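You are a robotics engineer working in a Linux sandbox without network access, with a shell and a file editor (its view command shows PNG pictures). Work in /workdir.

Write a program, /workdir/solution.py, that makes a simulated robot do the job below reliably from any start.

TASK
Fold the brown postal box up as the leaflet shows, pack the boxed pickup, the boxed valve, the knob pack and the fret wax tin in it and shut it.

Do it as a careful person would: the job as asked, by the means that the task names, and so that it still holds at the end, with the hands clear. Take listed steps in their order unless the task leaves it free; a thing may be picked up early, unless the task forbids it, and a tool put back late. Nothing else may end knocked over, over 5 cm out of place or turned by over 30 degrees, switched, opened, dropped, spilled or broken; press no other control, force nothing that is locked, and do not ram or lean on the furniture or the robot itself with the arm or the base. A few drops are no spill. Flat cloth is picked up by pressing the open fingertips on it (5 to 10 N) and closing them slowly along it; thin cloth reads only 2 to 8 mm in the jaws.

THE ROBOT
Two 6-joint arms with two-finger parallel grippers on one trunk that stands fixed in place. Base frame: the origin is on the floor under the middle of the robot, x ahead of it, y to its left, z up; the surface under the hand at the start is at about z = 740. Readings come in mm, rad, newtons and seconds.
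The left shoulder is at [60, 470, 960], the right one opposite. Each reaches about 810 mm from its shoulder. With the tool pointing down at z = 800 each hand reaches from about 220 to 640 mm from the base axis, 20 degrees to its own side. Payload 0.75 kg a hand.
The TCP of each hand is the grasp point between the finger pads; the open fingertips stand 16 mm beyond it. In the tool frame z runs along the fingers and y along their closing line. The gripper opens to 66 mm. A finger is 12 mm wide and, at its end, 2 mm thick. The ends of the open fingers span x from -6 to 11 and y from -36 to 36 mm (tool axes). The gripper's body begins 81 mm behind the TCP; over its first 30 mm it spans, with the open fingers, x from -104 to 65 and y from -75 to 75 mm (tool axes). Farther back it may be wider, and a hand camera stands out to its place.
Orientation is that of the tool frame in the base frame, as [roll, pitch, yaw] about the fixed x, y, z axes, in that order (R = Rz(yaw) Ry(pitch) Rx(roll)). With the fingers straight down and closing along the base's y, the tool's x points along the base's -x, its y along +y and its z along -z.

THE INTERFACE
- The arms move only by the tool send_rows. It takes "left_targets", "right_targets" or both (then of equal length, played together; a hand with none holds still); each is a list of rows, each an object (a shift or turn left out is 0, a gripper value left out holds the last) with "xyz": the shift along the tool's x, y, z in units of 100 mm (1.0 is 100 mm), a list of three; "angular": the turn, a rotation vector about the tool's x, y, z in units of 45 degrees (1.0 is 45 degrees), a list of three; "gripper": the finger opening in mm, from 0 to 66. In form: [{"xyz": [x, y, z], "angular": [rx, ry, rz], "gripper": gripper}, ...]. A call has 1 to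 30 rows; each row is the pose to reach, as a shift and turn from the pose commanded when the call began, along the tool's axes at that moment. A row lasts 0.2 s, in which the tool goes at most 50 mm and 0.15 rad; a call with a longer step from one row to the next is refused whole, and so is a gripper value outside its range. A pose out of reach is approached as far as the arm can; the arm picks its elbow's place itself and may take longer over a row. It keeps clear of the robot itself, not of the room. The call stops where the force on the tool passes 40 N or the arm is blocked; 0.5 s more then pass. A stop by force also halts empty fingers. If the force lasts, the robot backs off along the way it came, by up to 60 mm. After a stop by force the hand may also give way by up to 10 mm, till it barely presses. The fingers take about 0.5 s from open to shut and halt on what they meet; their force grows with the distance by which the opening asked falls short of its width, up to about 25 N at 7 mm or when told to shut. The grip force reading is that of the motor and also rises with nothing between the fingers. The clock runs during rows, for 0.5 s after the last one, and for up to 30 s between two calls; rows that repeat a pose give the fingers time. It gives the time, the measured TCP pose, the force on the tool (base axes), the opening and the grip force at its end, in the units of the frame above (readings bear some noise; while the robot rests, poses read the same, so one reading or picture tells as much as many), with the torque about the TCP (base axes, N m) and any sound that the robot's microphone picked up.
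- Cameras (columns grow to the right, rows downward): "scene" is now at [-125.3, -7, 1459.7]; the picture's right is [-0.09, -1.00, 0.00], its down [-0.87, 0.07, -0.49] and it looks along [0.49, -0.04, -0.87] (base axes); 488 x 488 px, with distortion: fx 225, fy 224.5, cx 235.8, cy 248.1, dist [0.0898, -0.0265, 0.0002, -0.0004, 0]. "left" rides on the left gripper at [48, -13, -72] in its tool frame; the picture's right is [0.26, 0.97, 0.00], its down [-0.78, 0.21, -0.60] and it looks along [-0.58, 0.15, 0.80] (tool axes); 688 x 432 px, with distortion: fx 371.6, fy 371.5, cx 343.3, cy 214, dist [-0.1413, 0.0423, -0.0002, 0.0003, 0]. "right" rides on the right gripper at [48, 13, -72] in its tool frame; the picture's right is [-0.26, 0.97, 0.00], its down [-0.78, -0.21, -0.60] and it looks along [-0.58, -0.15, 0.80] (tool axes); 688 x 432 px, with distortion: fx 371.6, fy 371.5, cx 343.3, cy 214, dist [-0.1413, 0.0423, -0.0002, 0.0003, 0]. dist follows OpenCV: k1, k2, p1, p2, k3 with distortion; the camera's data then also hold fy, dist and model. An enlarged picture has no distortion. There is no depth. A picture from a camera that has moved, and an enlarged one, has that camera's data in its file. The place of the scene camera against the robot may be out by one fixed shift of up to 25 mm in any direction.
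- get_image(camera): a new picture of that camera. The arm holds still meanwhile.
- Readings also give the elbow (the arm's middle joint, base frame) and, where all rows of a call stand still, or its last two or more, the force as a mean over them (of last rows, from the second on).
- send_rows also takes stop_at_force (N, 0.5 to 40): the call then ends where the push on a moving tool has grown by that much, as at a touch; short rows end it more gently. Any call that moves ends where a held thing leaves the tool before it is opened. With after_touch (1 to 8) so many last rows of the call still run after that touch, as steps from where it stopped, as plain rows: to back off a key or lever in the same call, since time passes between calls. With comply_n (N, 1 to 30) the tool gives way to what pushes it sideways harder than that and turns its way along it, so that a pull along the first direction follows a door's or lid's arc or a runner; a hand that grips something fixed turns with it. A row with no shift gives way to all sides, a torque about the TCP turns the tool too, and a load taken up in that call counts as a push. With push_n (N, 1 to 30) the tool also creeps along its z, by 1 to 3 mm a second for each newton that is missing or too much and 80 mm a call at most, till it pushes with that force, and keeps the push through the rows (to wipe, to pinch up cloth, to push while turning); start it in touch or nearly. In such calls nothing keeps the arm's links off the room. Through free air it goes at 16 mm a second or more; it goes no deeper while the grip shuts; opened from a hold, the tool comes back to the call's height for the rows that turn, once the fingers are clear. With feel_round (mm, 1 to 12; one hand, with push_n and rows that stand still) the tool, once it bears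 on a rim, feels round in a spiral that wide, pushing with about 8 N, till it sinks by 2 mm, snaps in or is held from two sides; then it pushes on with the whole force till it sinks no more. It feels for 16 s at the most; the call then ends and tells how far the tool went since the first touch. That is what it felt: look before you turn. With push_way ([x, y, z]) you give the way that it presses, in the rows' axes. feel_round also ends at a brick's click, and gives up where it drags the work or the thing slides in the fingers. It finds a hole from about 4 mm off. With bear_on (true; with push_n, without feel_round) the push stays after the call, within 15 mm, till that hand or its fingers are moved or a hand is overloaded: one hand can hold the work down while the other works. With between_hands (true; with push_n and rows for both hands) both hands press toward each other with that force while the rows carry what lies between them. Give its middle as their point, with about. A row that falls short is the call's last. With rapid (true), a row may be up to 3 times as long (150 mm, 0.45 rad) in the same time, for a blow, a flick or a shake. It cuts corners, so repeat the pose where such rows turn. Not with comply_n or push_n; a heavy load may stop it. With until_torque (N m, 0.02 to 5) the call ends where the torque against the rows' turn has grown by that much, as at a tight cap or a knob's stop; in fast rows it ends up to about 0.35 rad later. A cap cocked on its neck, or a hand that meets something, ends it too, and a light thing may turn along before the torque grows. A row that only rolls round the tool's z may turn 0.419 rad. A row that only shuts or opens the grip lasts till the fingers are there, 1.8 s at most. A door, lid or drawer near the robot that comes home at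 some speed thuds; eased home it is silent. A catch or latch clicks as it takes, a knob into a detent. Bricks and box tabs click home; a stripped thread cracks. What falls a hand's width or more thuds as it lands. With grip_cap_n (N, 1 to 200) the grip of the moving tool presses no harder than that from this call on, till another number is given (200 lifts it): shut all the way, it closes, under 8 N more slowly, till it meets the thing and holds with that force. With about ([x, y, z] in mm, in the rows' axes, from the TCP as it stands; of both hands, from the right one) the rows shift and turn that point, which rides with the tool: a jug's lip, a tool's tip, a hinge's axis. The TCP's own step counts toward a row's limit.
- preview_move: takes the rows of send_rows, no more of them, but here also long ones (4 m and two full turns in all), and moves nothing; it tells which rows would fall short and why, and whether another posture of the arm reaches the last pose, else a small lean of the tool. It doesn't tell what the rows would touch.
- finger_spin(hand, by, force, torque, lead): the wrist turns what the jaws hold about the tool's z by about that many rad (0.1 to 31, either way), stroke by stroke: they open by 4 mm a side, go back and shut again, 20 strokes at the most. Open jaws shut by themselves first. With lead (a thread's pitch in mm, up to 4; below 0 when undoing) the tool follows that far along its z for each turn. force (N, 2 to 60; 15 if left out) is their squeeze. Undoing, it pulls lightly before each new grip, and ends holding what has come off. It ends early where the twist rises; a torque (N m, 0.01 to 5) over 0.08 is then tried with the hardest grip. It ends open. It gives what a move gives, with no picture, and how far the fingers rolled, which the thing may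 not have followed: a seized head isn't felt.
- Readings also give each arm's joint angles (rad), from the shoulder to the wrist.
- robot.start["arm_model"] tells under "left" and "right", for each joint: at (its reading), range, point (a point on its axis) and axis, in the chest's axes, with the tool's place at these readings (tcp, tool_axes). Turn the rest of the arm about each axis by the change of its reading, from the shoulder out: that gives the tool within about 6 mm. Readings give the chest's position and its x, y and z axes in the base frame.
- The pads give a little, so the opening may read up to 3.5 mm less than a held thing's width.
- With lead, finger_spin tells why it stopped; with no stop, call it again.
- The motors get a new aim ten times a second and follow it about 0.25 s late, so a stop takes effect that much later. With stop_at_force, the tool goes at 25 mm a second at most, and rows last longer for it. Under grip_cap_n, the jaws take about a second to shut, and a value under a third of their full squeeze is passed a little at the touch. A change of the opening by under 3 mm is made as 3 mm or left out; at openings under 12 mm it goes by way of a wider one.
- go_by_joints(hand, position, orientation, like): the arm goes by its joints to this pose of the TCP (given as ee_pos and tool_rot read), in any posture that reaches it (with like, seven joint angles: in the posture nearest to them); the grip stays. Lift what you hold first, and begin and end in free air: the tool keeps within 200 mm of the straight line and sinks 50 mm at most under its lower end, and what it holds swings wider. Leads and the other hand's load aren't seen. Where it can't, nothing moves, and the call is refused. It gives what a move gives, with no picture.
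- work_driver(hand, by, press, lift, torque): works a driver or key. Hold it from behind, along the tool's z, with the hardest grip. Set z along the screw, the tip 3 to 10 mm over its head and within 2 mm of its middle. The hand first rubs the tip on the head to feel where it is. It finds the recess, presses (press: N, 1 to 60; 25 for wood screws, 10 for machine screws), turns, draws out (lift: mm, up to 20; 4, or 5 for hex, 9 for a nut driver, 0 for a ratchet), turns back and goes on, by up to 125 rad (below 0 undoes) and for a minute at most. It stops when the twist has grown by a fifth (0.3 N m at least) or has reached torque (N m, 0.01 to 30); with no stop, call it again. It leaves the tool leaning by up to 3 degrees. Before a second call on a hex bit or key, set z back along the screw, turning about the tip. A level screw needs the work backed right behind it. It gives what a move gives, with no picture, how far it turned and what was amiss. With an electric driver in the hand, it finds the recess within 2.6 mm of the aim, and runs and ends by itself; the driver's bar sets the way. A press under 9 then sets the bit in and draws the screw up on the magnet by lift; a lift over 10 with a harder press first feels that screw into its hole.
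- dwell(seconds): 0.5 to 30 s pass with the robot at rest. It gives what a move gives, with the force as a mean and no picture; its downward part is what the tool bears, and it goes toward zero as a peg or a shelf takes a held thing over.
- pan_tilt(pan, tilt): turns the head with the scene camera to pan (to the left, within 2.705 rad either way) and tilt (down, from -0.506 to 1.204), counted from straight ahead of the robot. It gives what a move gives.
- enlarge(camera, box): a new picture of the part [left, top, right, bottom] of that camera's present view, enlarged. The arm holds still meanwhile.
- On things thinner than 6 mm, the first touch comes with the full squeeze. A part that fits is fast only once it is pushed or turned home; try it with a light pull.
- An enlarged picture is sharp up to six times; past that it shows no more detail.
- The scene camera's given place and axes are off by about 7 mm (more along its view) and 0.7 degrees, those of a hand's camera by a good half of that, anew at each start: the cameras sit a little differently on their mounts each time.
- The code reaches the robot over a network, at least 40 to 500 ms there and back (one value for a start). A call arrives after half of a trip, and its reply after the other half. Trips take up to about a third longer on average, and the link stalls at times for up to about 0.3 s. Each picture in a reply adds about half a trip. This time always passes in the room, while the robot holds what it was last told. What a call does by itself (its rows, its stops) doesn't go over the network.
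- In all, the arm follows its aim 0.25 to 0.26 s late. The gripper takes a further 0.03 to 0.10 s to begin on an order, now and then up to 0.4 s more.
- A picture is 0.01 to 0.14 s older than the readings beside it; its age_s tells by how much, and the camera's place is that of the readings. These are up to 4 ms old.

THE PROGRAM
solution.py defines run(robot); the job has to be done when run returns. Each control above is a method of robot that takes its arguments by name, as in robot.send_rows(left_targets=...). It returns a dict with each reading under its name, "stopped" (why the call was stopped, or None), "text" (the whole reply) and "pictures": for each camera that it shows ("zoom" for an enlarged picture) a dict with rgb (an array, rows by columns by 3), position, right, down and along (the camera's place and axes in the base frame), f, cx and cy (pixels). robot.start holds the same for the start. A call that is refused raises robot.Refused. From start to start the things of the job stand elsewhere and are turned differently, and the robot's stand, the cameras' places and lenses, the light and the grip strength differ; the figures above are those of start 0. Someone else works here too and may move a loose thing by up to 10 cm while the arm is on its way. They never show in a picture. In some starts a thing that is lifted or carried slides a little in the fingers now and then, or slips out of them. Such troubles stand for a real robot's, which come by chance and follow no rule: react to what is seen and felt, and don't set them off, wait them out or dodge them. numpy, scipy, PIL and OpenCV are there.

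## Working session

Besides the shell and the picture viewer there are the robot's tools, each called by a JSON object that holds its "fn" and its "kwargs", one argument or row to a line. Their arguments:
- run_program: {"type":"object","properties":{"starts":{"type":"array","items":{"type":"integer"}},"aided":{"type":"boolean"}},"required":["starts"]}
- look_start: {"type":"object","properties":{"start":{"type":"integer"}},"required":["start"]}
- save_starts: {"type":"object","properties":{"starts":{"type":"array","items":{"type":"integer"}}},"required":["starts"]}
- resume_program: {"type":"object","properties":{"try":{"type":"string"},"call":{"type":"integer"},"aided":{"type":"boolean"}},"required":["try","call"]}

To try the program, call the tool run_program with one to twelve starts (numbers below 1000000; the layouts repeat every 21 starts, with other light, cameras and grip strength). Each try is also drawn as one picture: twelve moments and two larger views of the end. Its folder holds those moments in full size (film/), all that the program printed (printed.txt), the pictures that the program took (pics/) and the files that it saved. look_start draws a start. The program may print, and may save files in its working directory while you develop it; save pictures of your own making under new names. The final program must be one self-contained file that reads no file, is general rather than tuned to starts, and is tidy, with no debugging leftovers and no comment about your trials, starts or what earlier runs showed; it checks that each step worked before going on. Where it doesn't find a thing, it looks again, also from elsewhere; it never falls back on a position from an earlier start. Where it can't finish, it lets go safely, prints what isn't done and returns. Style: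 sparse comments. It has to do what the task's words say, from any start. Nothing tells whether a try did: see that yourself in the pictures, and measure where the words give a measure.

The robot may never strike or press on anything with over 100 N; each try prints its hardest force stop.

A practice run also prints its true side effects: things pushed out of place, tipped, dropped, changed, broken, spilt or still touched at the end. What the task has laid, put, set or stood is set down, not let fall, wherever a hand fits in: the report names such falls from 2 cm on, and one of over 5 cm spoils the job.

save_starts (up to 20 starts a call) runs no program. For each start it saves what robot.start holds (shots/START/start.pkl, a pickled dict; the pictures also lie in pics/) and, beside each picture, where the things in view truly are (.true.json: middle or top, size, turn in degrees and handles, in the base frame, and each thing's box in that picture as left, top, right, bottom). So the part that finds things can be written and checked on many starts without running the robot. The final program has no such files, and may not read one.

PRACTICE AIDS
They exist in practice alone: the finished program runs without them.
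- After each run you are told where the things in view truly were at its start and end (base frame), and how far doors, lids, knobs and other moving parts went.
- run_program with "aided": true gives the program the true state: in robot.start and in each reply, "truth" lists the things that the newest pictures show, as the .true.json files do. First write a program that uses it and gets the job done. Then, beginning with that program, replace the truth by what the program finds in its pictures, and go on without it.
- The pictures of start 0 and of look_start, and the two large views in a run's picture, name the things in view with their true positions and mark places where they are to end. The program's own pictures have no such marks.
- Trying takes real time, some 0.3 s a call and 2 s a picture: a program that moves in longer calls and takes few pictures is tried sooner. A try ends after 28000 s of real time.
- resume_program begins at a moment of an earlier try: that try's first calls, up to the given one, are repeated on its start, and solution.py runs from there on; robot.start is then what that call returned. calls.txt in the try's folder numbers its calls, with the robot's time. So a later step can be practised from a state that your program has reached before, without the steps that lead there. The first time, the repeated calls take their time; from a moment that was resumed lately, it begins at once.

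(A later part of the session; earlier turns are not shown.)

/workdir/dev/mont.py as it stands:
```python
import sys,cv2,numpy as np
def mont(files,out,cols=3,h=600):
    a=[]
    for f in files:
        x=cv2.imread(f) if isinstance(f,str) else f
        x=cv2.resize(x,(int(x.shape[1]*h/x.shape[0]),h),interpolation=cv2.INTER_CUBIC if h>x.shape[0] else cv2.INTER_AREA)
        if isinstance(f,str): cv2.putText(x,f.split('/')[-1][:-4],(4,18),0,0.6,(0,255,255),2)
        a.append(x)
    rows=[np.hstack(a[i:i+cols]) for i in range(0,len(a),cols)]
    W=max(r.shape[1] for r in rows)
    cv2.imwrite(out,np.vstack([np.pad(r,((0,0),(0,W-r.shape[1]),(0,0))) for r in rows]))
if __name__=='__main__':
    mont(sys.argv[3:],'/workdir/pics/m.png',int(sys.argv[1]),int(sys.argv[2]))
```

```bash
cd /workdir/runs/040_start0; wc log.txt; grep -v '  m ' log.txt | cut -c1-210 | head -120
```

```text
  281  4305 27134 log.txt
0 ==== STEP 0 find the box and calibrate t=0 cpu=0
6 SEE prepare:824<logged:1437 [442.9 -85.8] 2.4 err[ 6.7 -0.9] 0.2  
51 SEE prepare:831<logged:1437 [442.9 -85.8] 2.4 err[ 6.7 -0.9] 0.2  
53 ==== STEP 1 make room t=130 cpu=10
55 SEE clear_way:977<logged:1437 [430.8 -88.6] 1.9 err[-5.4 -3.7] -0.4  
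55 FIND clear_way:978<logged:1437 boxed pickup [ 484.8 -536.3] 60 true [ 492. -532.  752.] 61
55 FIND clear_way:978<logged:1437 boxed valve [ 285.2 -382.9] 46 true [ 292. -380.  753.] 47
55 FIND clear_way:978<logged:1437 knob pack [279.  262.6] 92 true [282. 264. 751.] 91
55 FIND clear_way:978<logged:1437 fret wax tin [426.8 313.2] 180 true [428. 317. 750.] 67
58 FIND aim_at:903<carry:919 knob pack [278.5 261.2] 91 true [282. 264. 751.] 91
72 SEE clear_way:977<logged:1437 [430.8 -88.6] 1.9 err[-5.4 -3.7] -0.4  
72 FIND clear_way:978<logged:1437 boxed pickup [ 484.5 -536.8] 61 true [ 492. -532.  752.] 61
72 FIND clear_way:978<logged:1437 boxed valve [ 285.2 -382.8] 46 true [ 292. -380.  753.] 47
72 FIND clear_way:978<logged:1437 knob pack [366.  440.7] 120 true [368. 445. 751.] 120
72 FIND clear_way:978<logged:1437 fret wax tin [426.9 313.1] 20 true [428. 317. 750.] 67
75 FIND aim_at:903<carry:919 fret wax tin [426.6 312.8] 21 true [428. 317. 750.] 67
89 SEE clear_way:977<logged:1437 [430.8 -88.6] 1.9 err[-5.4 -3.7] -0.4  
89 FIND clear_way:978<logged:1437 boxed pickup [ 484.5 -536.6] 60 true [ 492. -532.  752.] 61
89 FIND clear_way:978<logged:1437 boxed valve [ 285.2 -382.8] 46 true [ 292. -380.  753.] 47
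89 FIND clear_way:978<logged:1437 knob pack [365.9 440.8] 120 true [368. 445. 751.] 120
89 FIND clear_way:978<logged:1437 fret wax tin [516.  369.7] 150 true [518. 374. 750.] 76
89 ==== STEP 2 fold a side up t=200 cpu=16
92 SEE square_up:783<pin:764 [430.7 -88.6] 1.9 err[-5.3 -3.8] -0.3  
98 SEE clear_way:977<square_up:787 [430.8 -88.6] 1.9 err[-5.4 -3.7] -0.4  
98 FIND clear_way:978<square_up:787 boxed pickup [ 484.7 -536.6] 61 true [ 492. -532.  752.] 61
98 FIND clear_way:978<square_up:787 boxed valve [ 285.2 -382.8] 46 true [ 292. -380.  753.] 47
98 FIND clear_way:978<square_up:787 knob pack [365.9 440.8] 120 true [368. 445. 751.] 120
98 FIND clear_way:978<square_up:787 fret wax tin [515.9 369.8] 150 true [518. 374. 750.] 76
101 SEE drag:798<square_up:788 [430.7 -88.5] 1.9 err[-5.5 -3.7] -0.3  
107 SEE square_up:783<pin:764 [421.8 -34.3] 1.3 err[-5.1 -3.6] -0.3  
110 SEE pin:768<fold_side:1047 [421.7 -34.4] 1.3 err[-5.  -3.7] -0.3  
112 SEE pin:771<fold_side:1047 [422.  -34.5] 1.3 err[-4.9 -3.7] -0.3  
118 SEE fold_side:1055<logged:1437 [420.3 -37.6] -0.2 err[-5.1 -3.6] -0.4 s+=16 
131 SEE inspect:755<fold_side:1074 [418.7 -40. ] -1.5 err[-4.9 -3.8] -0.4 s+=86 | e+-=-12 e++=-12
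131 ==== STEP 3 fold a side up t=298 cpu=19
136 SEE square_up:783<pin:764 [418.8 -40.4] -1.5 err[-5.  -3.7] -0.3 s+=86 | e+-=-12 e++=-12
139 SEE pin:768<fold_side:1047 [418.8 -40.4] -1.5 err[-4.9 -3.7] -0.2 s+=86 | e+-=-12 e++=-12
141 SEE pin:771<fold_side:1047 [419.  -40.6] -1.5 err[-4.9 -3.5] -0.2 s+=86 | e+-=-12 e++=-12
147 SEE fold_side:1055<logged:1437 [419. -41.] -1.3 err[-5.4 -3.5] -0.3 s+=86 s-=12 | e+-=-12 e++=-12
160 SEE inspect:755<fold_side:1074 [424.9 -40.2] 0.0 err[-5.4 -3.8] -0.3 s+=86 s-=90 | e--=-20 e-+=-20 e+-=-12 e++=-12
160 ==== STEP 4 fold an ear in t=371 cpu=21
165 SEE square_up:783<pin:764 [424.2 -40.3] 0.1 err[-5.5 -3.7] -0.4 s+=86 s-=90 | e+-=-12 e++=-12
168 SEE pin:768<fold_ear:1083 [424.2 -40.2] 0.1 err[-5.4 -3.5] -0.2 s+=86 s-=91(89) | e-+=-20 e+-=-12 e++=-12
170 SEE pin:771<fold_ear:1083 [424.3 -40.6] 0.1 err[-5.4 -3.6] -0.3 s+=86 s-=92(89) | e-+=-20 e+-=-12 e++=-12
183 SEE inspect:755<fold_ear:1106 [424.7 -41.1] 0.0 err[-5.2 -3.7] -0.3 s+=80 s-=90 e+-=84(89) | e--=-20 e-+=-20 e++=-11
183 ==== STEP 5 fold an ear in t=436 cpu=22
196 SEE inspect:755<fold_ear:1106 [424.9 -41.3] 0.0 err[-5.4 -3.6] -0.3 s+=80 s-=82 e+-=86(89) e--=88(90) | e-+=-20 e++=-11
196 ==== STEP 6 fold an ear in t=480 cpu=22
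201 SEE square_up:783<pin:764 [424.6 -40.8] 0.0 err[-5.  -3.5] -0.3 s+=79 s-=83 e+-=88 e--=88(90) 
204 SEE pin:768<fold_ear:1083 [424.6 -40.9] 0.0 err[-5.1 -3.4] -0.3 s+=79 s-=83(81) e+-=88 e--=88(90) 
206 SEE pin:771<fold_ear:1083 [425.  -40.4] 0.1 err[-5.3 -3.7] -0.4 s+=79 s-=83(81) e+-=87 e--=88(90) 
219 SEE inspect:755<fold_ear:1106 [425.5 -39.9] 0.1 err[-5.1 -3.4] -0.2 s+=79 s-=82 e+-=89 e--=88(90) e-+=88 | e++=-11
219 ==== STEP 7 fold an ear in t=544 cpu=24
232 SEE inspect:755<fold_ear:1106 [425.6 -39.8] 0.2 err[-5.2 -3.6] -0.5 s+=79 s-=82 e+-=90 e--=88(90) e-+=88 e++=87 
232 ==== STEP 8 set the sides upright t=589 cpu=25
240 ==== STEP 9 roll the front wall over t=604 cpu=25
245 SEE square_up:783<pin:764 [425.  -40.2] 0.1 err[-5.3 -3.7] -0.4 s+=87 s-=83 e+-=87 e--=88(90) e-+=88 e++=87 
248 SEE pin:768<crease_inner_wall:1125 [425.1 -40.1] 0.1 err[-5.2 -3.6] -0.3 s+=87 s-=84(88) e+-=87 e--=88(90) e-+=88 e++=87 
250 SEE pin:771<crease_inner_wall:1125 [425.3 -40.2] 0.1 err[-5.1 -3.6] -0.3 s+=87 s-=84(88) e+-=87 e--=88(90) e-+=88 e++=87 
256 SEE crease_inner_wall:1129<fold_front:1207 [425.8 -40.8] 0.2 err[-5.4 -3.5] -0.4 s+=87 s-=85(88) e+-=86(88) e--=88(90) e-+=88 e++=87 front=0 top=7 inner=8 
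266 SEE roll_front:1158<fold_front:1208 [426.2 -41.2] 0.2 err[-5.4 -3.9] -0.3 s+=87 s-=87 e+-=86(89) e--=88(90) e-+=88 e++=87 front=26(33) top=8(11) inner=62(57) 
274 SEE seat_front:1185<fold_front:1209 [429.9 -39.2] 1.9 err[-5.5 -3.8] -0.4 s+=90 s-=92 e+-=90(93) e--=90(94) e-+=90(87) e++=90(87) front=89(70) top=90(7) inner=90(112) 
296 STOPPED stopped in row 4 (left hand): the force on the tool passed its limit at 40 N (the readings are from after the stop); the commanded pose is now the measured one move:255<seat_front:1200<fold_front:12
298 FAILED stopped in row 4 (left hand): the force on the tool passed its limit at 40 N (the readings are from after the stop); the commanded pose is now the measured one | fold_front:1209 seat_front:1200 move:
305 SEE square_up:783<pin:764 [452.   34.4] -44.4 err[-46.5 -24. ] 15.9 s+=92(87) s-=92(78) e+-=90(88) e--=90(85) e-+=90(86) e++=90(87) front=91(39) top=90(11) inner=90(66) 
311 SEE clear_way:977<square_up:787 [493.8  54.4] -60.7 err[-5.3 -3.7] -0.5 s+=86 s-=92(78) e+-=90 e--=90(85) e-+=90(86) e++=89 front=91 top=90 inner=90 
311 FIND clear_way:978<square_up:787 boxed pickup [ 484.4 -536.8] 61 true [ 492. -532.  752.] 61
311 FIND clear_way:978<square_up:787 boxed valve [ 285.2 -382.8] 46 true [ 292. -380.  753.] 47
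311 FIND clear_way:978<square_up:787 knob pack [365.8 440.9] 120 true [368. 445. 751.] 120
311 FIND clear_way:978<square_up:787 fret wax tin [516.  369.7] 150 true [518. 374. 750.] 76
311 FAILED the left hand cannot reach [648. 209. 843.] | fold_front:1207 crease_inner_wall:1125 pin:764 square_up:788 drag:796 transit:275
311 FAILED the left hand cannot reach [677. 157. 870.] | fold_front:1207 crease_inner_wall:1125 pin:762 park:715 transit:275
311 FAILED the left hand cannot reach [677. 157. 870.] | fold_front:1207 crease_inner_wall:1125 pin:762 park:715 transit:275
311 END t=757
312 truth s-=78 w-=1 e--=85 e-+=86
```

View /workdir/runs/040_start0/film.png

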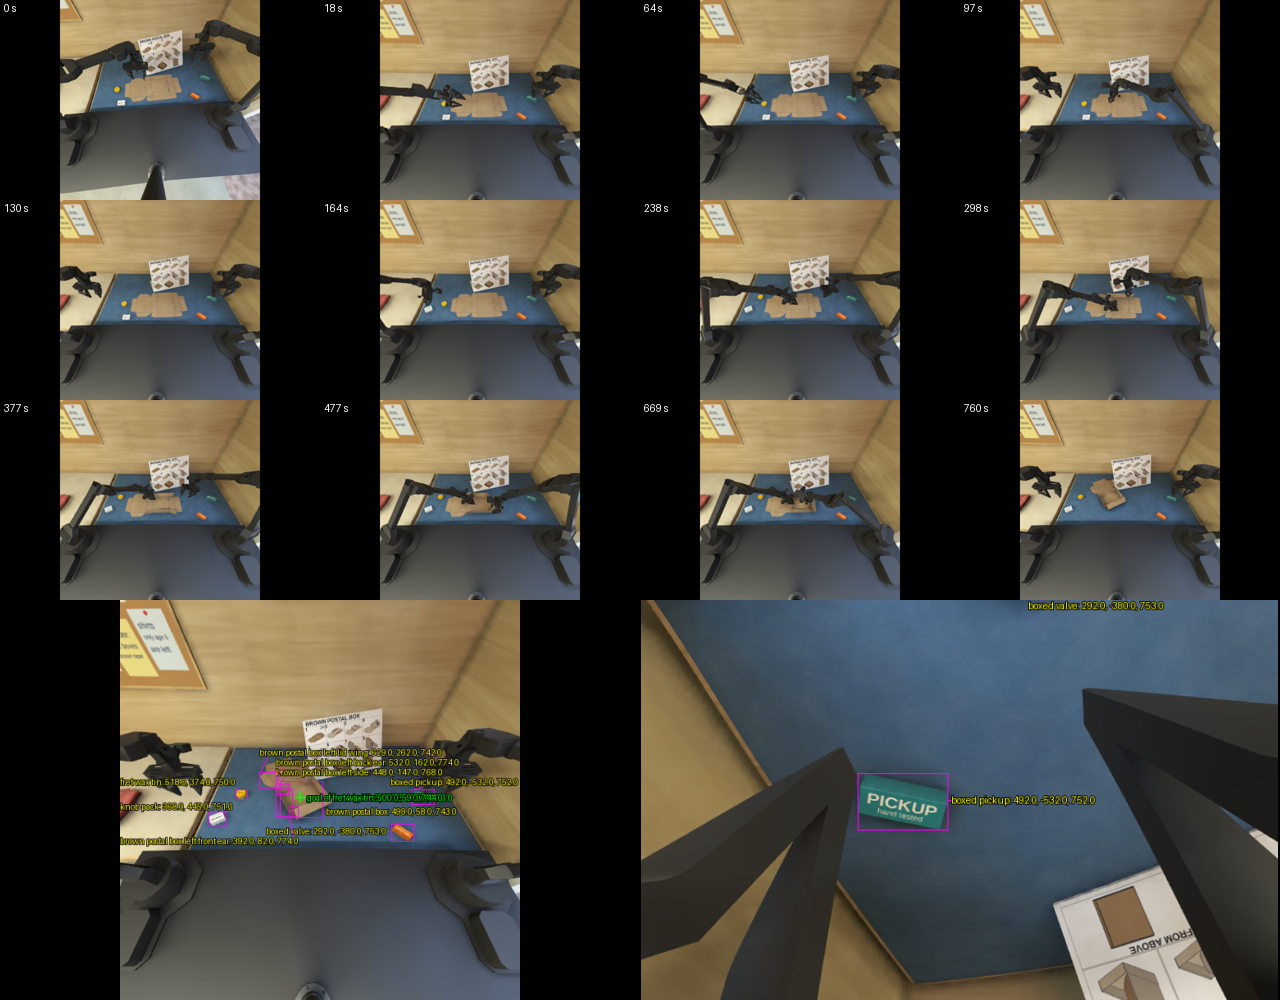

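```bash
cd /workdir/runs/040_start0; sed -n '/STEP 9/,/FAILED/p' log.txt | grep '  m ' | cut -c1-190; ls pics | tail -22 | tr '\n' ' '; cat ../../dev/f1.py | cut -c1-230
```

```text
241   m reach:692<park:717 l [  0. 210. 130.] e[-0.8  0.6 -2.1] g60.1/60 F[ 0. -1. -4.]
242   m reach:693<park:717 l [  0. 210. 130.] e[-0.6  0.8 -2.1] g60.1/60 F[ 3. -2. -2.]
243   m reach:692<park:717 r [  -0. -210.  130.] e[-0.4 -0.1 -1.7] g0.0/0 F[ 7.  3. -3.]
244   m reach:693<park:717 r [  -0. -210.  130.] e[-0.3 -0.5 -0.9] g0.0/0 F[ 6.  3. -2.]
246   m reach:692<pin:767 l [  0.  60. 100.] e[-0.   1.2 -0.7] g0.0/0 F[-6.  6.  3.]
247   m reach:693<pin:767 l [ 0. 60. 11.] e[-0.9  0.4 -0.7] g0.0/0 F[-4.  5.  4.]
249   m pin:769<crease_inner_wall:1125 l [-0. 60.  3.] e[-1.3 -0.8 -1.3] g0.0/0 F[-5.  5. 15.]
251   m reach:692<scoop:1025 r [   0. -199.  100.] e[-0.3 -0.3  0.4] g60.1/60 F[-5. -3.  2.]
252   m reach:693<scoop:1025 r [   0. -199.    8.] e[-1.2 -0.  -0.2] g60.1/60 F[1. 1. 3.]
253   m scoop:1029<crease_inner_wall:1128 r [   0. -193.    0.] e[-0.9 -1.4  1.1] g62.0/60 F[ -7. -14.  18.] l [-0. 60.  3.] e[ 0.2 -1.1 -0.9] g0.0/0 F[ 2.  6. 19.]
254   m scoop:1032<crease_inner_wall:1128 r [   0. -173.   44.] e[ 0.3  0.3 -1.1] g62.8/60 F[ -7. -16.   6.]
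255   m scoop:1035<crease_inner_wall:1128 r [   0. -203.    9.] e[-0.9  0.2 -0.9] g60.1/60 F[-0.  2.  3.] l [-0. 60.  3.] e[ 0.1 -1.2 -0.6] g0.0/0 F[-3.  4. 14.]
257   m crease_inner_wall:1139<fold_front:1207 r [   0. -204.   14.] e[-0.2  0.  -0.9] g60.1/60 F[1. 1. 2.]
258   m crease_inner_wall:1140<fold_front:1207 r [  -0. -186.    2.] e[ 1.3 -0.1  0.2] g60.1/60 F[-5. -4.  6.]
260   m crease_inner_wall:1142<fold_front:1207 r [  0. -75.  88.] e[ 1.6 -1.  -1.8] g14.0/14 F[ 9. 11. -0.]
261   m crease_inner_wall:1143<fold_front:1207 r [  0. -74.  87.] e[ 2.  -1.5 -2.6] g2.0/0 F[ 9. 11.  0.]
262   m crease_inner_wall:1145<fold_front:1207 r [   0. -116.   36.] e[ 1.6 -3.6  4.2] g2.0/0 F[ -7. -14.   9.]
264   m crease_inner_wall:1148<fold_front:1207 r [   0. -124.   61.] e[ 1.7 -0.3 -0.8] g2.0/0 F[8. 7. 1.]
265   m crease_inner_wall:1149<fold_front:1207 r [   0. -124.   61.] e[ 0.1 -1.8 -2.3] g30.0/30 F[ 7.  7. -3.]
267   m roll_front:1172<fold_front:1208 r [  -0. -130.   16.] e[-0.8 -0.2 -0.7] g65.9/66 F[-0.  0.  2.]
268   m roll_front:1173<fold_front:1208 r [ 55. -86.  51.] e[-0.4 -3.5 -3.7] g65.9/66 F[-8. -7.  1.]
269   m roll_front:1177<fold_front:1208 r [ 60. -48.  63.] e[ 3.3 -7.3  1. ] g53.8/43 F[ -6. -12.  12.]
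270   m roll_front:1177<fold_front:1208 r [ 60. -50.  46.] e[ 3.8 -3.2  5. ] g51.9/36 F[-11. -11.  10.]
271   m roll_front:1177<fold_front:1208 r [ 60. -58.  34.] e[ 4.9  1.5 11.7] g51.5/27 F[-9. -9. 13.]
272   m roll_front:1177<fold_front:1208 r [ 60. -66.  27.] e[ 4.7  6.  18.4] g51.9/18 F[-9. -8. 17.]
273   m roll_front:1177<fold_front:1208 r [ 60. -70.  23.] e[ 5.1  8.5 17.3] g51.1/13 F[ 6.  6. 18.]
275   m seat_front:1187<fold_front:1209 r [ 60. -78.  24.] e[-2.7  6.3  7.8] g49.1/6 F[ 0.  3. 16.]
276   m seat_front:1191<fold_front:1209 l [-47. -75.  78.] e[-2.4  0.7 -2. ] g0.0/0 F[-6.  6.  3.]
277   m seat_front:1193<fold_front:1209 l [-47. -75.  63.] e[-2.5 -1.4 -2.6] g0.0/0 F[-5.  6.  5.]
278   m seat_front:1195<fold_front:1209 l [-47. -75.  56.] e[-2.3 -0.9 -1.8] g0.0/0 F[-4.  5.  9.]
279   m seat_front:1195<fold_front:1209 l [-47. -75.  56.] e[-2.4 -0.8 -2.2] g0.0/0 F[-3.  4. 15.]
280   m seat_front:1195<fold_front:1209 l [-47. -75.  56.] e[-2.  -1.3 -1.9] g0.0/0 F[ 1. -1. 21.]
281   m seat_front:1195<fold_front:1209 l [-47. -75.  56.] e[-2.2 -1.3 -2.3] g0.0/0 F[ 2. -5. 25.]
282   m seat_front:1196<fold_front:1209 l [-47. -75.  88.] e[ -3.9   5.  -29.5] g0.0/0 F[ 11. -16. -16.]
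283   m seat_front:1193<fold_front:1209 l [-47. -75.  63.] e[-1.5  0.9 -5.8] g0.0/0 F[-5.  6.  2.]
284   m seat_front:1195<fold_front:1209 l [-47. -75.  56.] e[-1.3 -0.3 -2.4] g0.0/0 F[-7. 10. 11.]
285   m seat_front:1195<fold_front:1209 l [-47. -75.  56.] e[-0.9 -0.5 -2. ] g0.0/0 F[ 0.  2. 15.]
286   m seat_front:1195<fold_front:1209 l [-47. -75.  56.] e[-0.9 -0.9 -2.2] g0.0/0 F[ 3. -5. 22.]
287   m seat_front:1195<fold_front:1209 l [-47. -75.  56.] e[-0.4 -1.  -1.9] g0.0/0 F[ 1. -2. 29.]
288   m seat_front:1196<fold_front:1209 l [-47. -75.  88.] e[ -3.7   5.7 -29.8] g0.0/0 F[ 12. -14. -16.]
289   m seat_front:1193<fold_front:1209 l [-47. -75.  63.] e[-1.8  0.9 -5.8] g0.0/0 F[-5.  5.  2.]
290   m seat_front:1195<fold_front:1209 l [-47. -75.  56.] e[-1.5 -0.  -2.3] g0.0/0 F[-6. 10. 12.]
291   m seat_front:1195<fold_front:1209 l [-47. -75.  56.] e[-0.5 -0.3 -2. ] g0.0/0 F[ 1. -1. 16.]
292   m seat_front:1195<fold_front:1209 l [-47. -75.  56.] e[-1.2 -0.4 -2.8] g0.0/0 F[ 2. -2. 24.]
293   m seat_front:1195<fold_front:1209 l [-47. -75.  56.] e[-0.9 -0.8 -1.7] g0.0/0 F[ 4. -6. 29.]
294   m seat_front:1196<fold_front:1209 l [-47. -75.  88.] e[ -3.2   5.9 -30.1] g0.0/0 F[ 14. -18. -17.]
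295   m seat_front:1199<fold_front:1209 r [ 60. -78.  24.] e[-2.3 10.5  6.2] g48.0/40 F[-0. -0.  3.]
274_left.json 274_left.png 288_zoom.json 288_zoom.png 291_zoom.json 291_zoom.png 293_zoom.json 293_zoom.png 300_zoom.json 300_zoom.png 311_zoom.json 311_zoom.png 319_zoom.json 319_zoom.png 352_zoom.json 352_zoom.png 357_zoom.json 357_zoom.png 358_zoom.json 358_zoom.png 359_zoom.json 359_zoom.png def s_begin(g):
    for h in HANDS: g.arm[h].set(CALS[0][h])
    g.call('pan_tilt',pan=0,tilt=0.9)
    g.joints('left',[330,200,980],DOWN); g.joints('right',[330,-250,980],DOWN); B=relook(g)
    drag(g,Box([414,-28],0)); park(g,B.front); relook(g); print(tstr(g.last))
def s_sides(g):
    side(g,1); side(g,-1)
def s_front_ears(g):
    pin(g,relook(g).back,0,58); ear(g,1,-1,152); ear(g,-1,-1,152); g.zoom(g.B.p(0,0,0),180)
def s_back_ears(g):
    B=relook(g); park(g,B.front); unpin(g,B.back); park(g,B.back); pin(g,B.front,0,-50); ear(g,-1,1); ear(g,1,1)
    nudge(g,B.back,1); nudge(g,B.back,-1); park(g,B.back); unpin(g,B.front); park(g,B.front); relook(g); print(tstr(g.last)); g.zoom(g.B.p(0,0,0),180)
def roll(B,phi,beta,r,x=0,off=0):
    return B.p(*spot('inner',{'front':phi,'top':beta/2,'inner':beta/2},x,-134.4-r,-off))
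def s_front_lift(g):
    HIDE.update(('Lbe','Rbe'))
    B=relook(g); F,L=B.front,B.back; pin(g,L,0,60); out=B.d(0,-1,0)
    scoop(g,F,L,B.p(0,-138,0),out,55.4,lambda a:B.tool(-90,5,min(a,25)-8),N=8,top=52); B=relook(g); show(g,F,'scooped',B)
    R=B.tool(-90,0,-42); W=Pose(B.p(0,-200,2),R,60,finger(R,out,60))
    g.move(**{F:[g.arm[F].des.but(p=B.p(0,-204,14)),W.but(p=B.p(0,-204,14))]}); g.move(**{F:[W,W.but(p=B.p(0,-186,2))]},step=5); show(g,F,'under',B)
    for path in (((3,14,47),(12,18,43),(25,22,42),(40,28,42),(55,33,42),(70,36,42),(82,38,42)),):
        g.move(**{F:[W.but(p=roll(B,*x)) for x in path]},step=8); show(g,F,path[-1],B)
    def held(phi,beta,gap=0,r=36):
        R=B.tool(-90,8,phi+beta-90)
        return Pose(roll(B,phi,beta,r,off=0 if gap else -1.45),R,gap,[2,np.sign(R[:,1]@out)*gap/2,16])
    g.move(**{F:[held(84,31,50,42),held(84,31,14)]},step=8); g.move(**{F:held(84,31)},hold=4); show(g,F,'held',B)
    for path in (((60,60),(35,95)),((8,127),)):
        g.move(**{F:[held(*x) for x in path]},step=6,hold=1); show(g,F,path[-1],B)
    g.call('dwell',seconds=12); g.zoom(B.p(0,-60,30),150)
    g.move(**{F:[held(18,100),held(28,76)]},step=8); show(g,F,'back',B); P=g.arm[F].des.but(grip=30)
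    g.move(**{F:P},hold=2); show(g,F,'rest',B); g.ang.update(front=32,top=8,inner=62)
def s_front_roll(g):
    HIDE.update(('Lbe','Rbe'))
    B=relook(g); F,L=B.front,B.back; inward=B.d(0,1,0); R=B.tool(-90,0,-40)
    under=lambda phi,r=50,off=0:Pose(B.p(*spot('front',{'front':phi},0,-81.6-r,-off)),R,66,finger(R,-inward,66))
    def two(phi,wt,iw,tilt,r=36,slack=0):
        R=B.tool(-90,-9,-tilt); p=spot('inner',{'front':phi,'top':wt,'inner':iw},60,-141.4-r,0)
        gap=((p[1]+81.6)*sind(phi)+p[2]*cosd(phi)+1.45)/sind(phi+tilt)+slack
        return Pose(B.p(*p),R,gap,finger(R,inward,gap))
    M=B.tool(-90,0,-12); g.move(**{F:[g.arm[F].des.but(grip=50),Pose(B.p(0,-148,26),M,66,finger(M,-inward,66)),under(18)]})
    g.move(**{F:[under(x).but(B.d(x*55/87,0,0)) for x in (35,50,62,74,82,87)]},step=7,hold=1); show(g,F,'up',B); g.ang.update(front=87)
    for path in (((87,8,62,40),(87,10,82,28)),((87,15,105,16),),((87,22,122,8),),((88,36,126,6),),((89,55,118,6),)):
        g.move(**{F:[two(*x) for x in path]},step=6,hold=1); show(g,F,path[-1],B)
        if np.linalg.norm(g.meas(F,g.arm[F].des.at)[0]-g.arm[F].des.p)>20: g.zoom(B.p(0,-60,30),150); raise RuntimeError('jam')
    g.ang.update({'front':90,'top':90,'inner':90,('side',-1):90,('side',1):90})
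def s_front_seat(g):
    B=relook(g); F,L=B.front,B.back
    C=Pose(B.p(60,-78,24),B.tool(-90,-9,-6),6,[2,0,16]); g.move(**{F:C},hold=4); show(g,F,'pinch',B)
    unpin(g,L,70); R=B.tool(-90,0,68); P=Pose(B.p(-47,-75,58),R,0,[2,-6.6*np.sign(R[2,1]),6])
    g.move(**{L:[P.but(B.d(0,55,50)),P.but([0,0,20])]}); g.move(**{L:P.but([0,0,5])},step=5,hold=1); show(g,L,'over',B)
    for f in (5,12,18,25): g.move(**{L:P.but([0,0,-2],F=[0,0,-f])},step=3,hold=2); show(g,L,f,B)
    g.zoom(B.p(0,-60,30),150); g.move(**{L:[P,P.but([0,0,30])]}); show(g,L,'off',B)
    g.move(**{F:C.but(grip=40)},hold=3); show(g,F,'open',B); g.move(**{L:P.but(B.d(0,80,60))}); park(g,L); g.move(**{F:C.but([0,0,70],grip=40)}); park(g,F); g.look(); show(g,F,'done',B); g.zoom(B.p(0,-30,30),150)
```

```bash
cd /workdir/runs; grep -n -A14 "^up\| up " 037_start0/printed.txt | cut -c1-230 | head -30; grep -A16 " up \|^up" 032_start0/printed.txt 029_start0/printed.txt | cut -c1-220 | head -40; cd 040_start0/pics; ls | sed -n '55,90p' | grep png | tr '\n' ' '
```

```text
032_start0/printed.txt:[157] up r p=[ 53.4 -89.2  47.1] d=[-1.6 -3.5 -4.2] F=[-9 -6  2] g=65.9 box=427,-42,741,-1,0 Ls=88 Rs=86 Lfe=89 Rfe=89 fw=81 wt=10 iw=59
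032_start0/printed.txt-[158] (87, 10, 82, 28) r p=[ 62.1 -48.2  63.8] d=[ 2.1 -0.6  0.6] F=[-7 -6  3] g=42.1 box=427,-42,741,-1,0 Ls=88 Rs=86 Lfe=89 Rfe=89 fw=83 wt=14 iw=82
032_start0/printed.txt-[159] (87, 15, 105, 16) r p=[ 62.1 -50.2  47.7] d=[ 2.1 -0.   1.7] F=[-7 -6  4] g=35.9 box=427,-42,741,-1,0 Ls=88 Rs=86 Lfe=89 Rfe=89 fw=86 wt=18 iw=101
032_start0/printed.txt-[160] (87, 22, 122, 8) r p=[ 62.  -55.8  37.3] d=[2.  2.5 3.5] F=[-6 -5  4] g=28.1 box=427,-42,741,-1,0 Ls=88 Rs=86 Lfe=90 Rfe=90 fw=89 wt=19 iw=120
032_start0/printed.txt-[161] (88, 36, 126, 6) r p=[ 61.3 -61.6  34.2] d=[1.3 4.3 7.6] F=[-8 -5  8] g=19.9 box=427,-42,741,-1,0 Ls=88 Rs=87 Lfe=90 Rfe=90 fw=90 wt=22 iw=128
032_start0/printed.txt-[162] (89, 55, 118, 6) r p=[ 61.4 -65.5  32.1] d=[1.4 4.9 9.2] F=[ 1  1 12] g=16.0 box=427,-42,741,-1,0 Ls=88 Rs=87 Lfe=90 Rfe=90 fw=90 wt=33 iw=126
032_start0/printed.txt-== stage 6 s_front_seat call 162
032_start0/printed.txt-[164] pinch r p=[ 57.  -75.3  29.7] d=[-3.   2.7  5.7] F=[-15  -7  11] g=10.9 box=428,-42,741,0,0 Ls=89 Rs=87 Rfe=90 fw=90 wt=49 iw=123
032_start0/printed.txt-[167] over l p=[-48.  -75.1  60.6] d=[-1.  -0.1 -2.4] F=[-6  8  5] g=0.0 box=430,-41,744,0,2 Ls=89 Rs=88 Rfe=90 fw=90 wt=57 iw=121 bw=-1
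032_start0/printed.txt-[168] 5 l p=[-47.8 -76.1  57.3] d=[-0.8 -1.1  1.3] F=[-6  7 11] g=0.0 box=431,-41,746,0,3 Ls=89 Rs=88 Rfe=90 fw=90 wt=58 iw=120 bw=-1
032_start0/printed.txt-[169] 12 l p=[-47.3 -75.8  55.9] d=[-0.3 -0.8 -0.1] F=[ 0  1 16] g=0.0 box=431,-41,746,0,3 Ls=89 Rs=88 Rfe=90 fw=90 wt=60 iw=119 bw=-1
032_start0/printed.txt-[170] 18 l p=[-46.9 -75.9  56.8] d=[ 0.1 -0.9  0.8] F=[ 3 -4 20] g=0.0 box=431,-41,746,0,3 Ls=89 Rs=88 Rfe=90 fw=90 wt=62 iw=118 bw=-1
032_start0/printed.txt-[171] 25 l p=[-46.  -75.4  55.2] d=[ 1.  -0.4 -0.8] F=[ 3 -6 25] g=0.0 box=431,-42,746,0,3 Ls=89 Rs=89 Rfe=90 fw=90 wt=76 iw=105 bw=-2
032_start0/printed.txt-NOTE 173 ['heard: click, click']
032_start0/printed.txt-[173] off l p=[-48.9 -75.2  83.4] d=[-1.9 -0.2 -4.6] F=[ 5 -7 -6] g=0.0 box=432,-42,744,0,2 Ls=89 Rs=89 Lfe=90 Rfe=90 fw=90 wt=80 iw=100 bw=-2
032_start0/printed.txt-[174] open r p=[ 61.7 -79.   24.3] d=[ 1.7 -1.   0.3] F=[-1 -1  2] g=40.2 box=432,-42,742,0,0 Ls=89 Rs=89 Lfe=90 Rfe=90 fw=90 wt=79 iw=100
032_start0/printed.txt-[181] done r p=[  -0.8 -210.4  128.5] d=[-0.8 -0.4 -1.5] F=[ 7  4 -2] g=40.2 box=432,-42,742,0,0 Lfe=90 fw=90 wt=79 iw=100
--
029_start0/printed.txt:[156] up r p=[  0.6 -88.1  49.8] d=[ 0.6 -2.4 -1.6] F=[-6 -7  3] g=65.9 box=427,-42,741,-1,0 Ls=88 Rs=86 Lfe=89 Rfe=89 fw=82 wt=10 iw=59
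029_start0/printed.txt-[157] (87, 10, 82, 28) r p=[  1.6 -48.5  63.3] d=[ 1.6 -0.9  0.1] F=[-4 -5  3] g=42.1 box=427,-42,741,-1,0 Ls=88 Rs=86 Lfe=90 Rfe=89 fw=85 wt=14 iw=80
029_start0/printed.txt-[158] (87, 15, 105, 16) r p=[  1.6 -48.7  48.4] d=[1.6 1.4 2.4] F=[-6 -6  4] g=36.3 box=427,-42,741,-1,0 Ls=88 Rs=86 Lfe=90 Rfe=90 fw=89 wt=17 iw=99
029_start0/printed.txt-[159] (87, 22, 122, 8) r p=[  2.5 -56.1  37.8] d=[2.5 2.2 4.1] F=[-5 -7  6] g=26.9 box=427,-42,741,-1,0 Ls=88 Rs=86 Lfe=90 Rfe=90 fw=89 wt=19 iw=120
029_start0/printed.txt-[160] (88, 36, 126, 3) r p=[  2.1 -61.9  34.3] d=[2.1 4.  7.7] F=[-5 -4  9] g=19.9 box=427,-42,741,-1,0 Ls=88 Rs=87 Lfe=90 Rfe=90 fw=90 wt=25 iw=127
029_start0/printed.txt-[161] (89, 55, 118, 0) r p=[  2.3 -66.9  32.3] d=[2.3 3.5 9.4] F=[-7 -6 10] g=16.4 box=427,-42,741,-1,0 Ls=88 Rs=87 Lfe=90 Rfe=90 fw=90 wt=32 iw=127
029_start0/printed.txt-== stage 6 s_front_seat call 161
029_start0/printed.txt-[163] pinch r p=[  2.4 -76.1  29.2] d=[2.4 1.9 7.2] F=[-1 -1 12] g=9.8 box=427,-42,741,-1,0 Ls=89 Rs=87 Lfe=90 Rfe=90 fw=90 wt=50 iw=124
029_start0/printed.txt-[165] 16 r p=[  2.8 -77.3  26.9] d=[ 2.8  0.7 10.9] F=[-5 -6 17] g=8.6 box=427,-42,741,-1,0 Ls=89 Rs=88 Lfe=90 Rfe=90 fw=90 wt=59 iw=120
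029_start0/printed.txt-[166] 10 r p=[  3.6 -76.5  22.5] d=[ 3.6  1.5 12.5] F=[-4 -4 18] g=8.6 box=427,-42,741,-1,0 Ls=89 Rs=88 Lfe=90 Rfe=90 fw=90 wt=60 iw=120
029_start0/printed.txt-[167] 4 r p=[  4.4 -77.   16.5] d=[ 4.4  1.  12.5] F=[-5 -4 19] g=8.6 box=427,-42,741,-1,0 Ls=89 Rs=88 Lfe=90 Rfe=90 fw=90 wt=60 iw=119
029_start0/printed.txt-[169] open r p=[  0.4 -78.9  13. ] d=[ 0.4 -0.9 -1. ] F=[ 5  6 -4] g=41.0 box=427,-42,741,-1,0 Ls=89 Rs=88 Lfe=90 Rfe=90 fw=89 wt=49 iw=113
029_start0/printed.txt-[173] done r p=[   0.4 -210.6  127.5] d=[ 0.4 -0.6 -2.5] F=[ 7  3 -2] g=40.6 box=427,-42,741,-1,0 Ls=89 Rs=86 Lfe=89 fw=52 wt=34 iw=73
029_start0/printed.txt-== stage 7 done call 174
069_zoom.png 070_zoom.png 071_zoom.png 073_zoom.png 077_left.png 092_zoom.png 093_zoom.png 097_left.png 112_zoom.png 113_zoom.png 116_zoom.png 122_zoom.png 123_zoom.png 126_zoom.png 133_zoom.png 137_zoom.png 139_zoom.png 146_zoom.png 
```

```bash
cd /workdir/runs/040_start0/pics; ls *.png | tail -14 | tr '\n' ' '; python3 ../../../dev/mont.py 2 640 $(ls *.png | tail -6 | head -2)
```

```text
259_zoom.png 260_left.png 273_zoom.png 274_left.png 288_zoom.png 291_zoom.png 293_zoom.png 300_zoom.png 311_zoom.png 319_zoom.png 352_zoom.png 357_zoom.png 358_zoom.png 359_zoom.png 
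```

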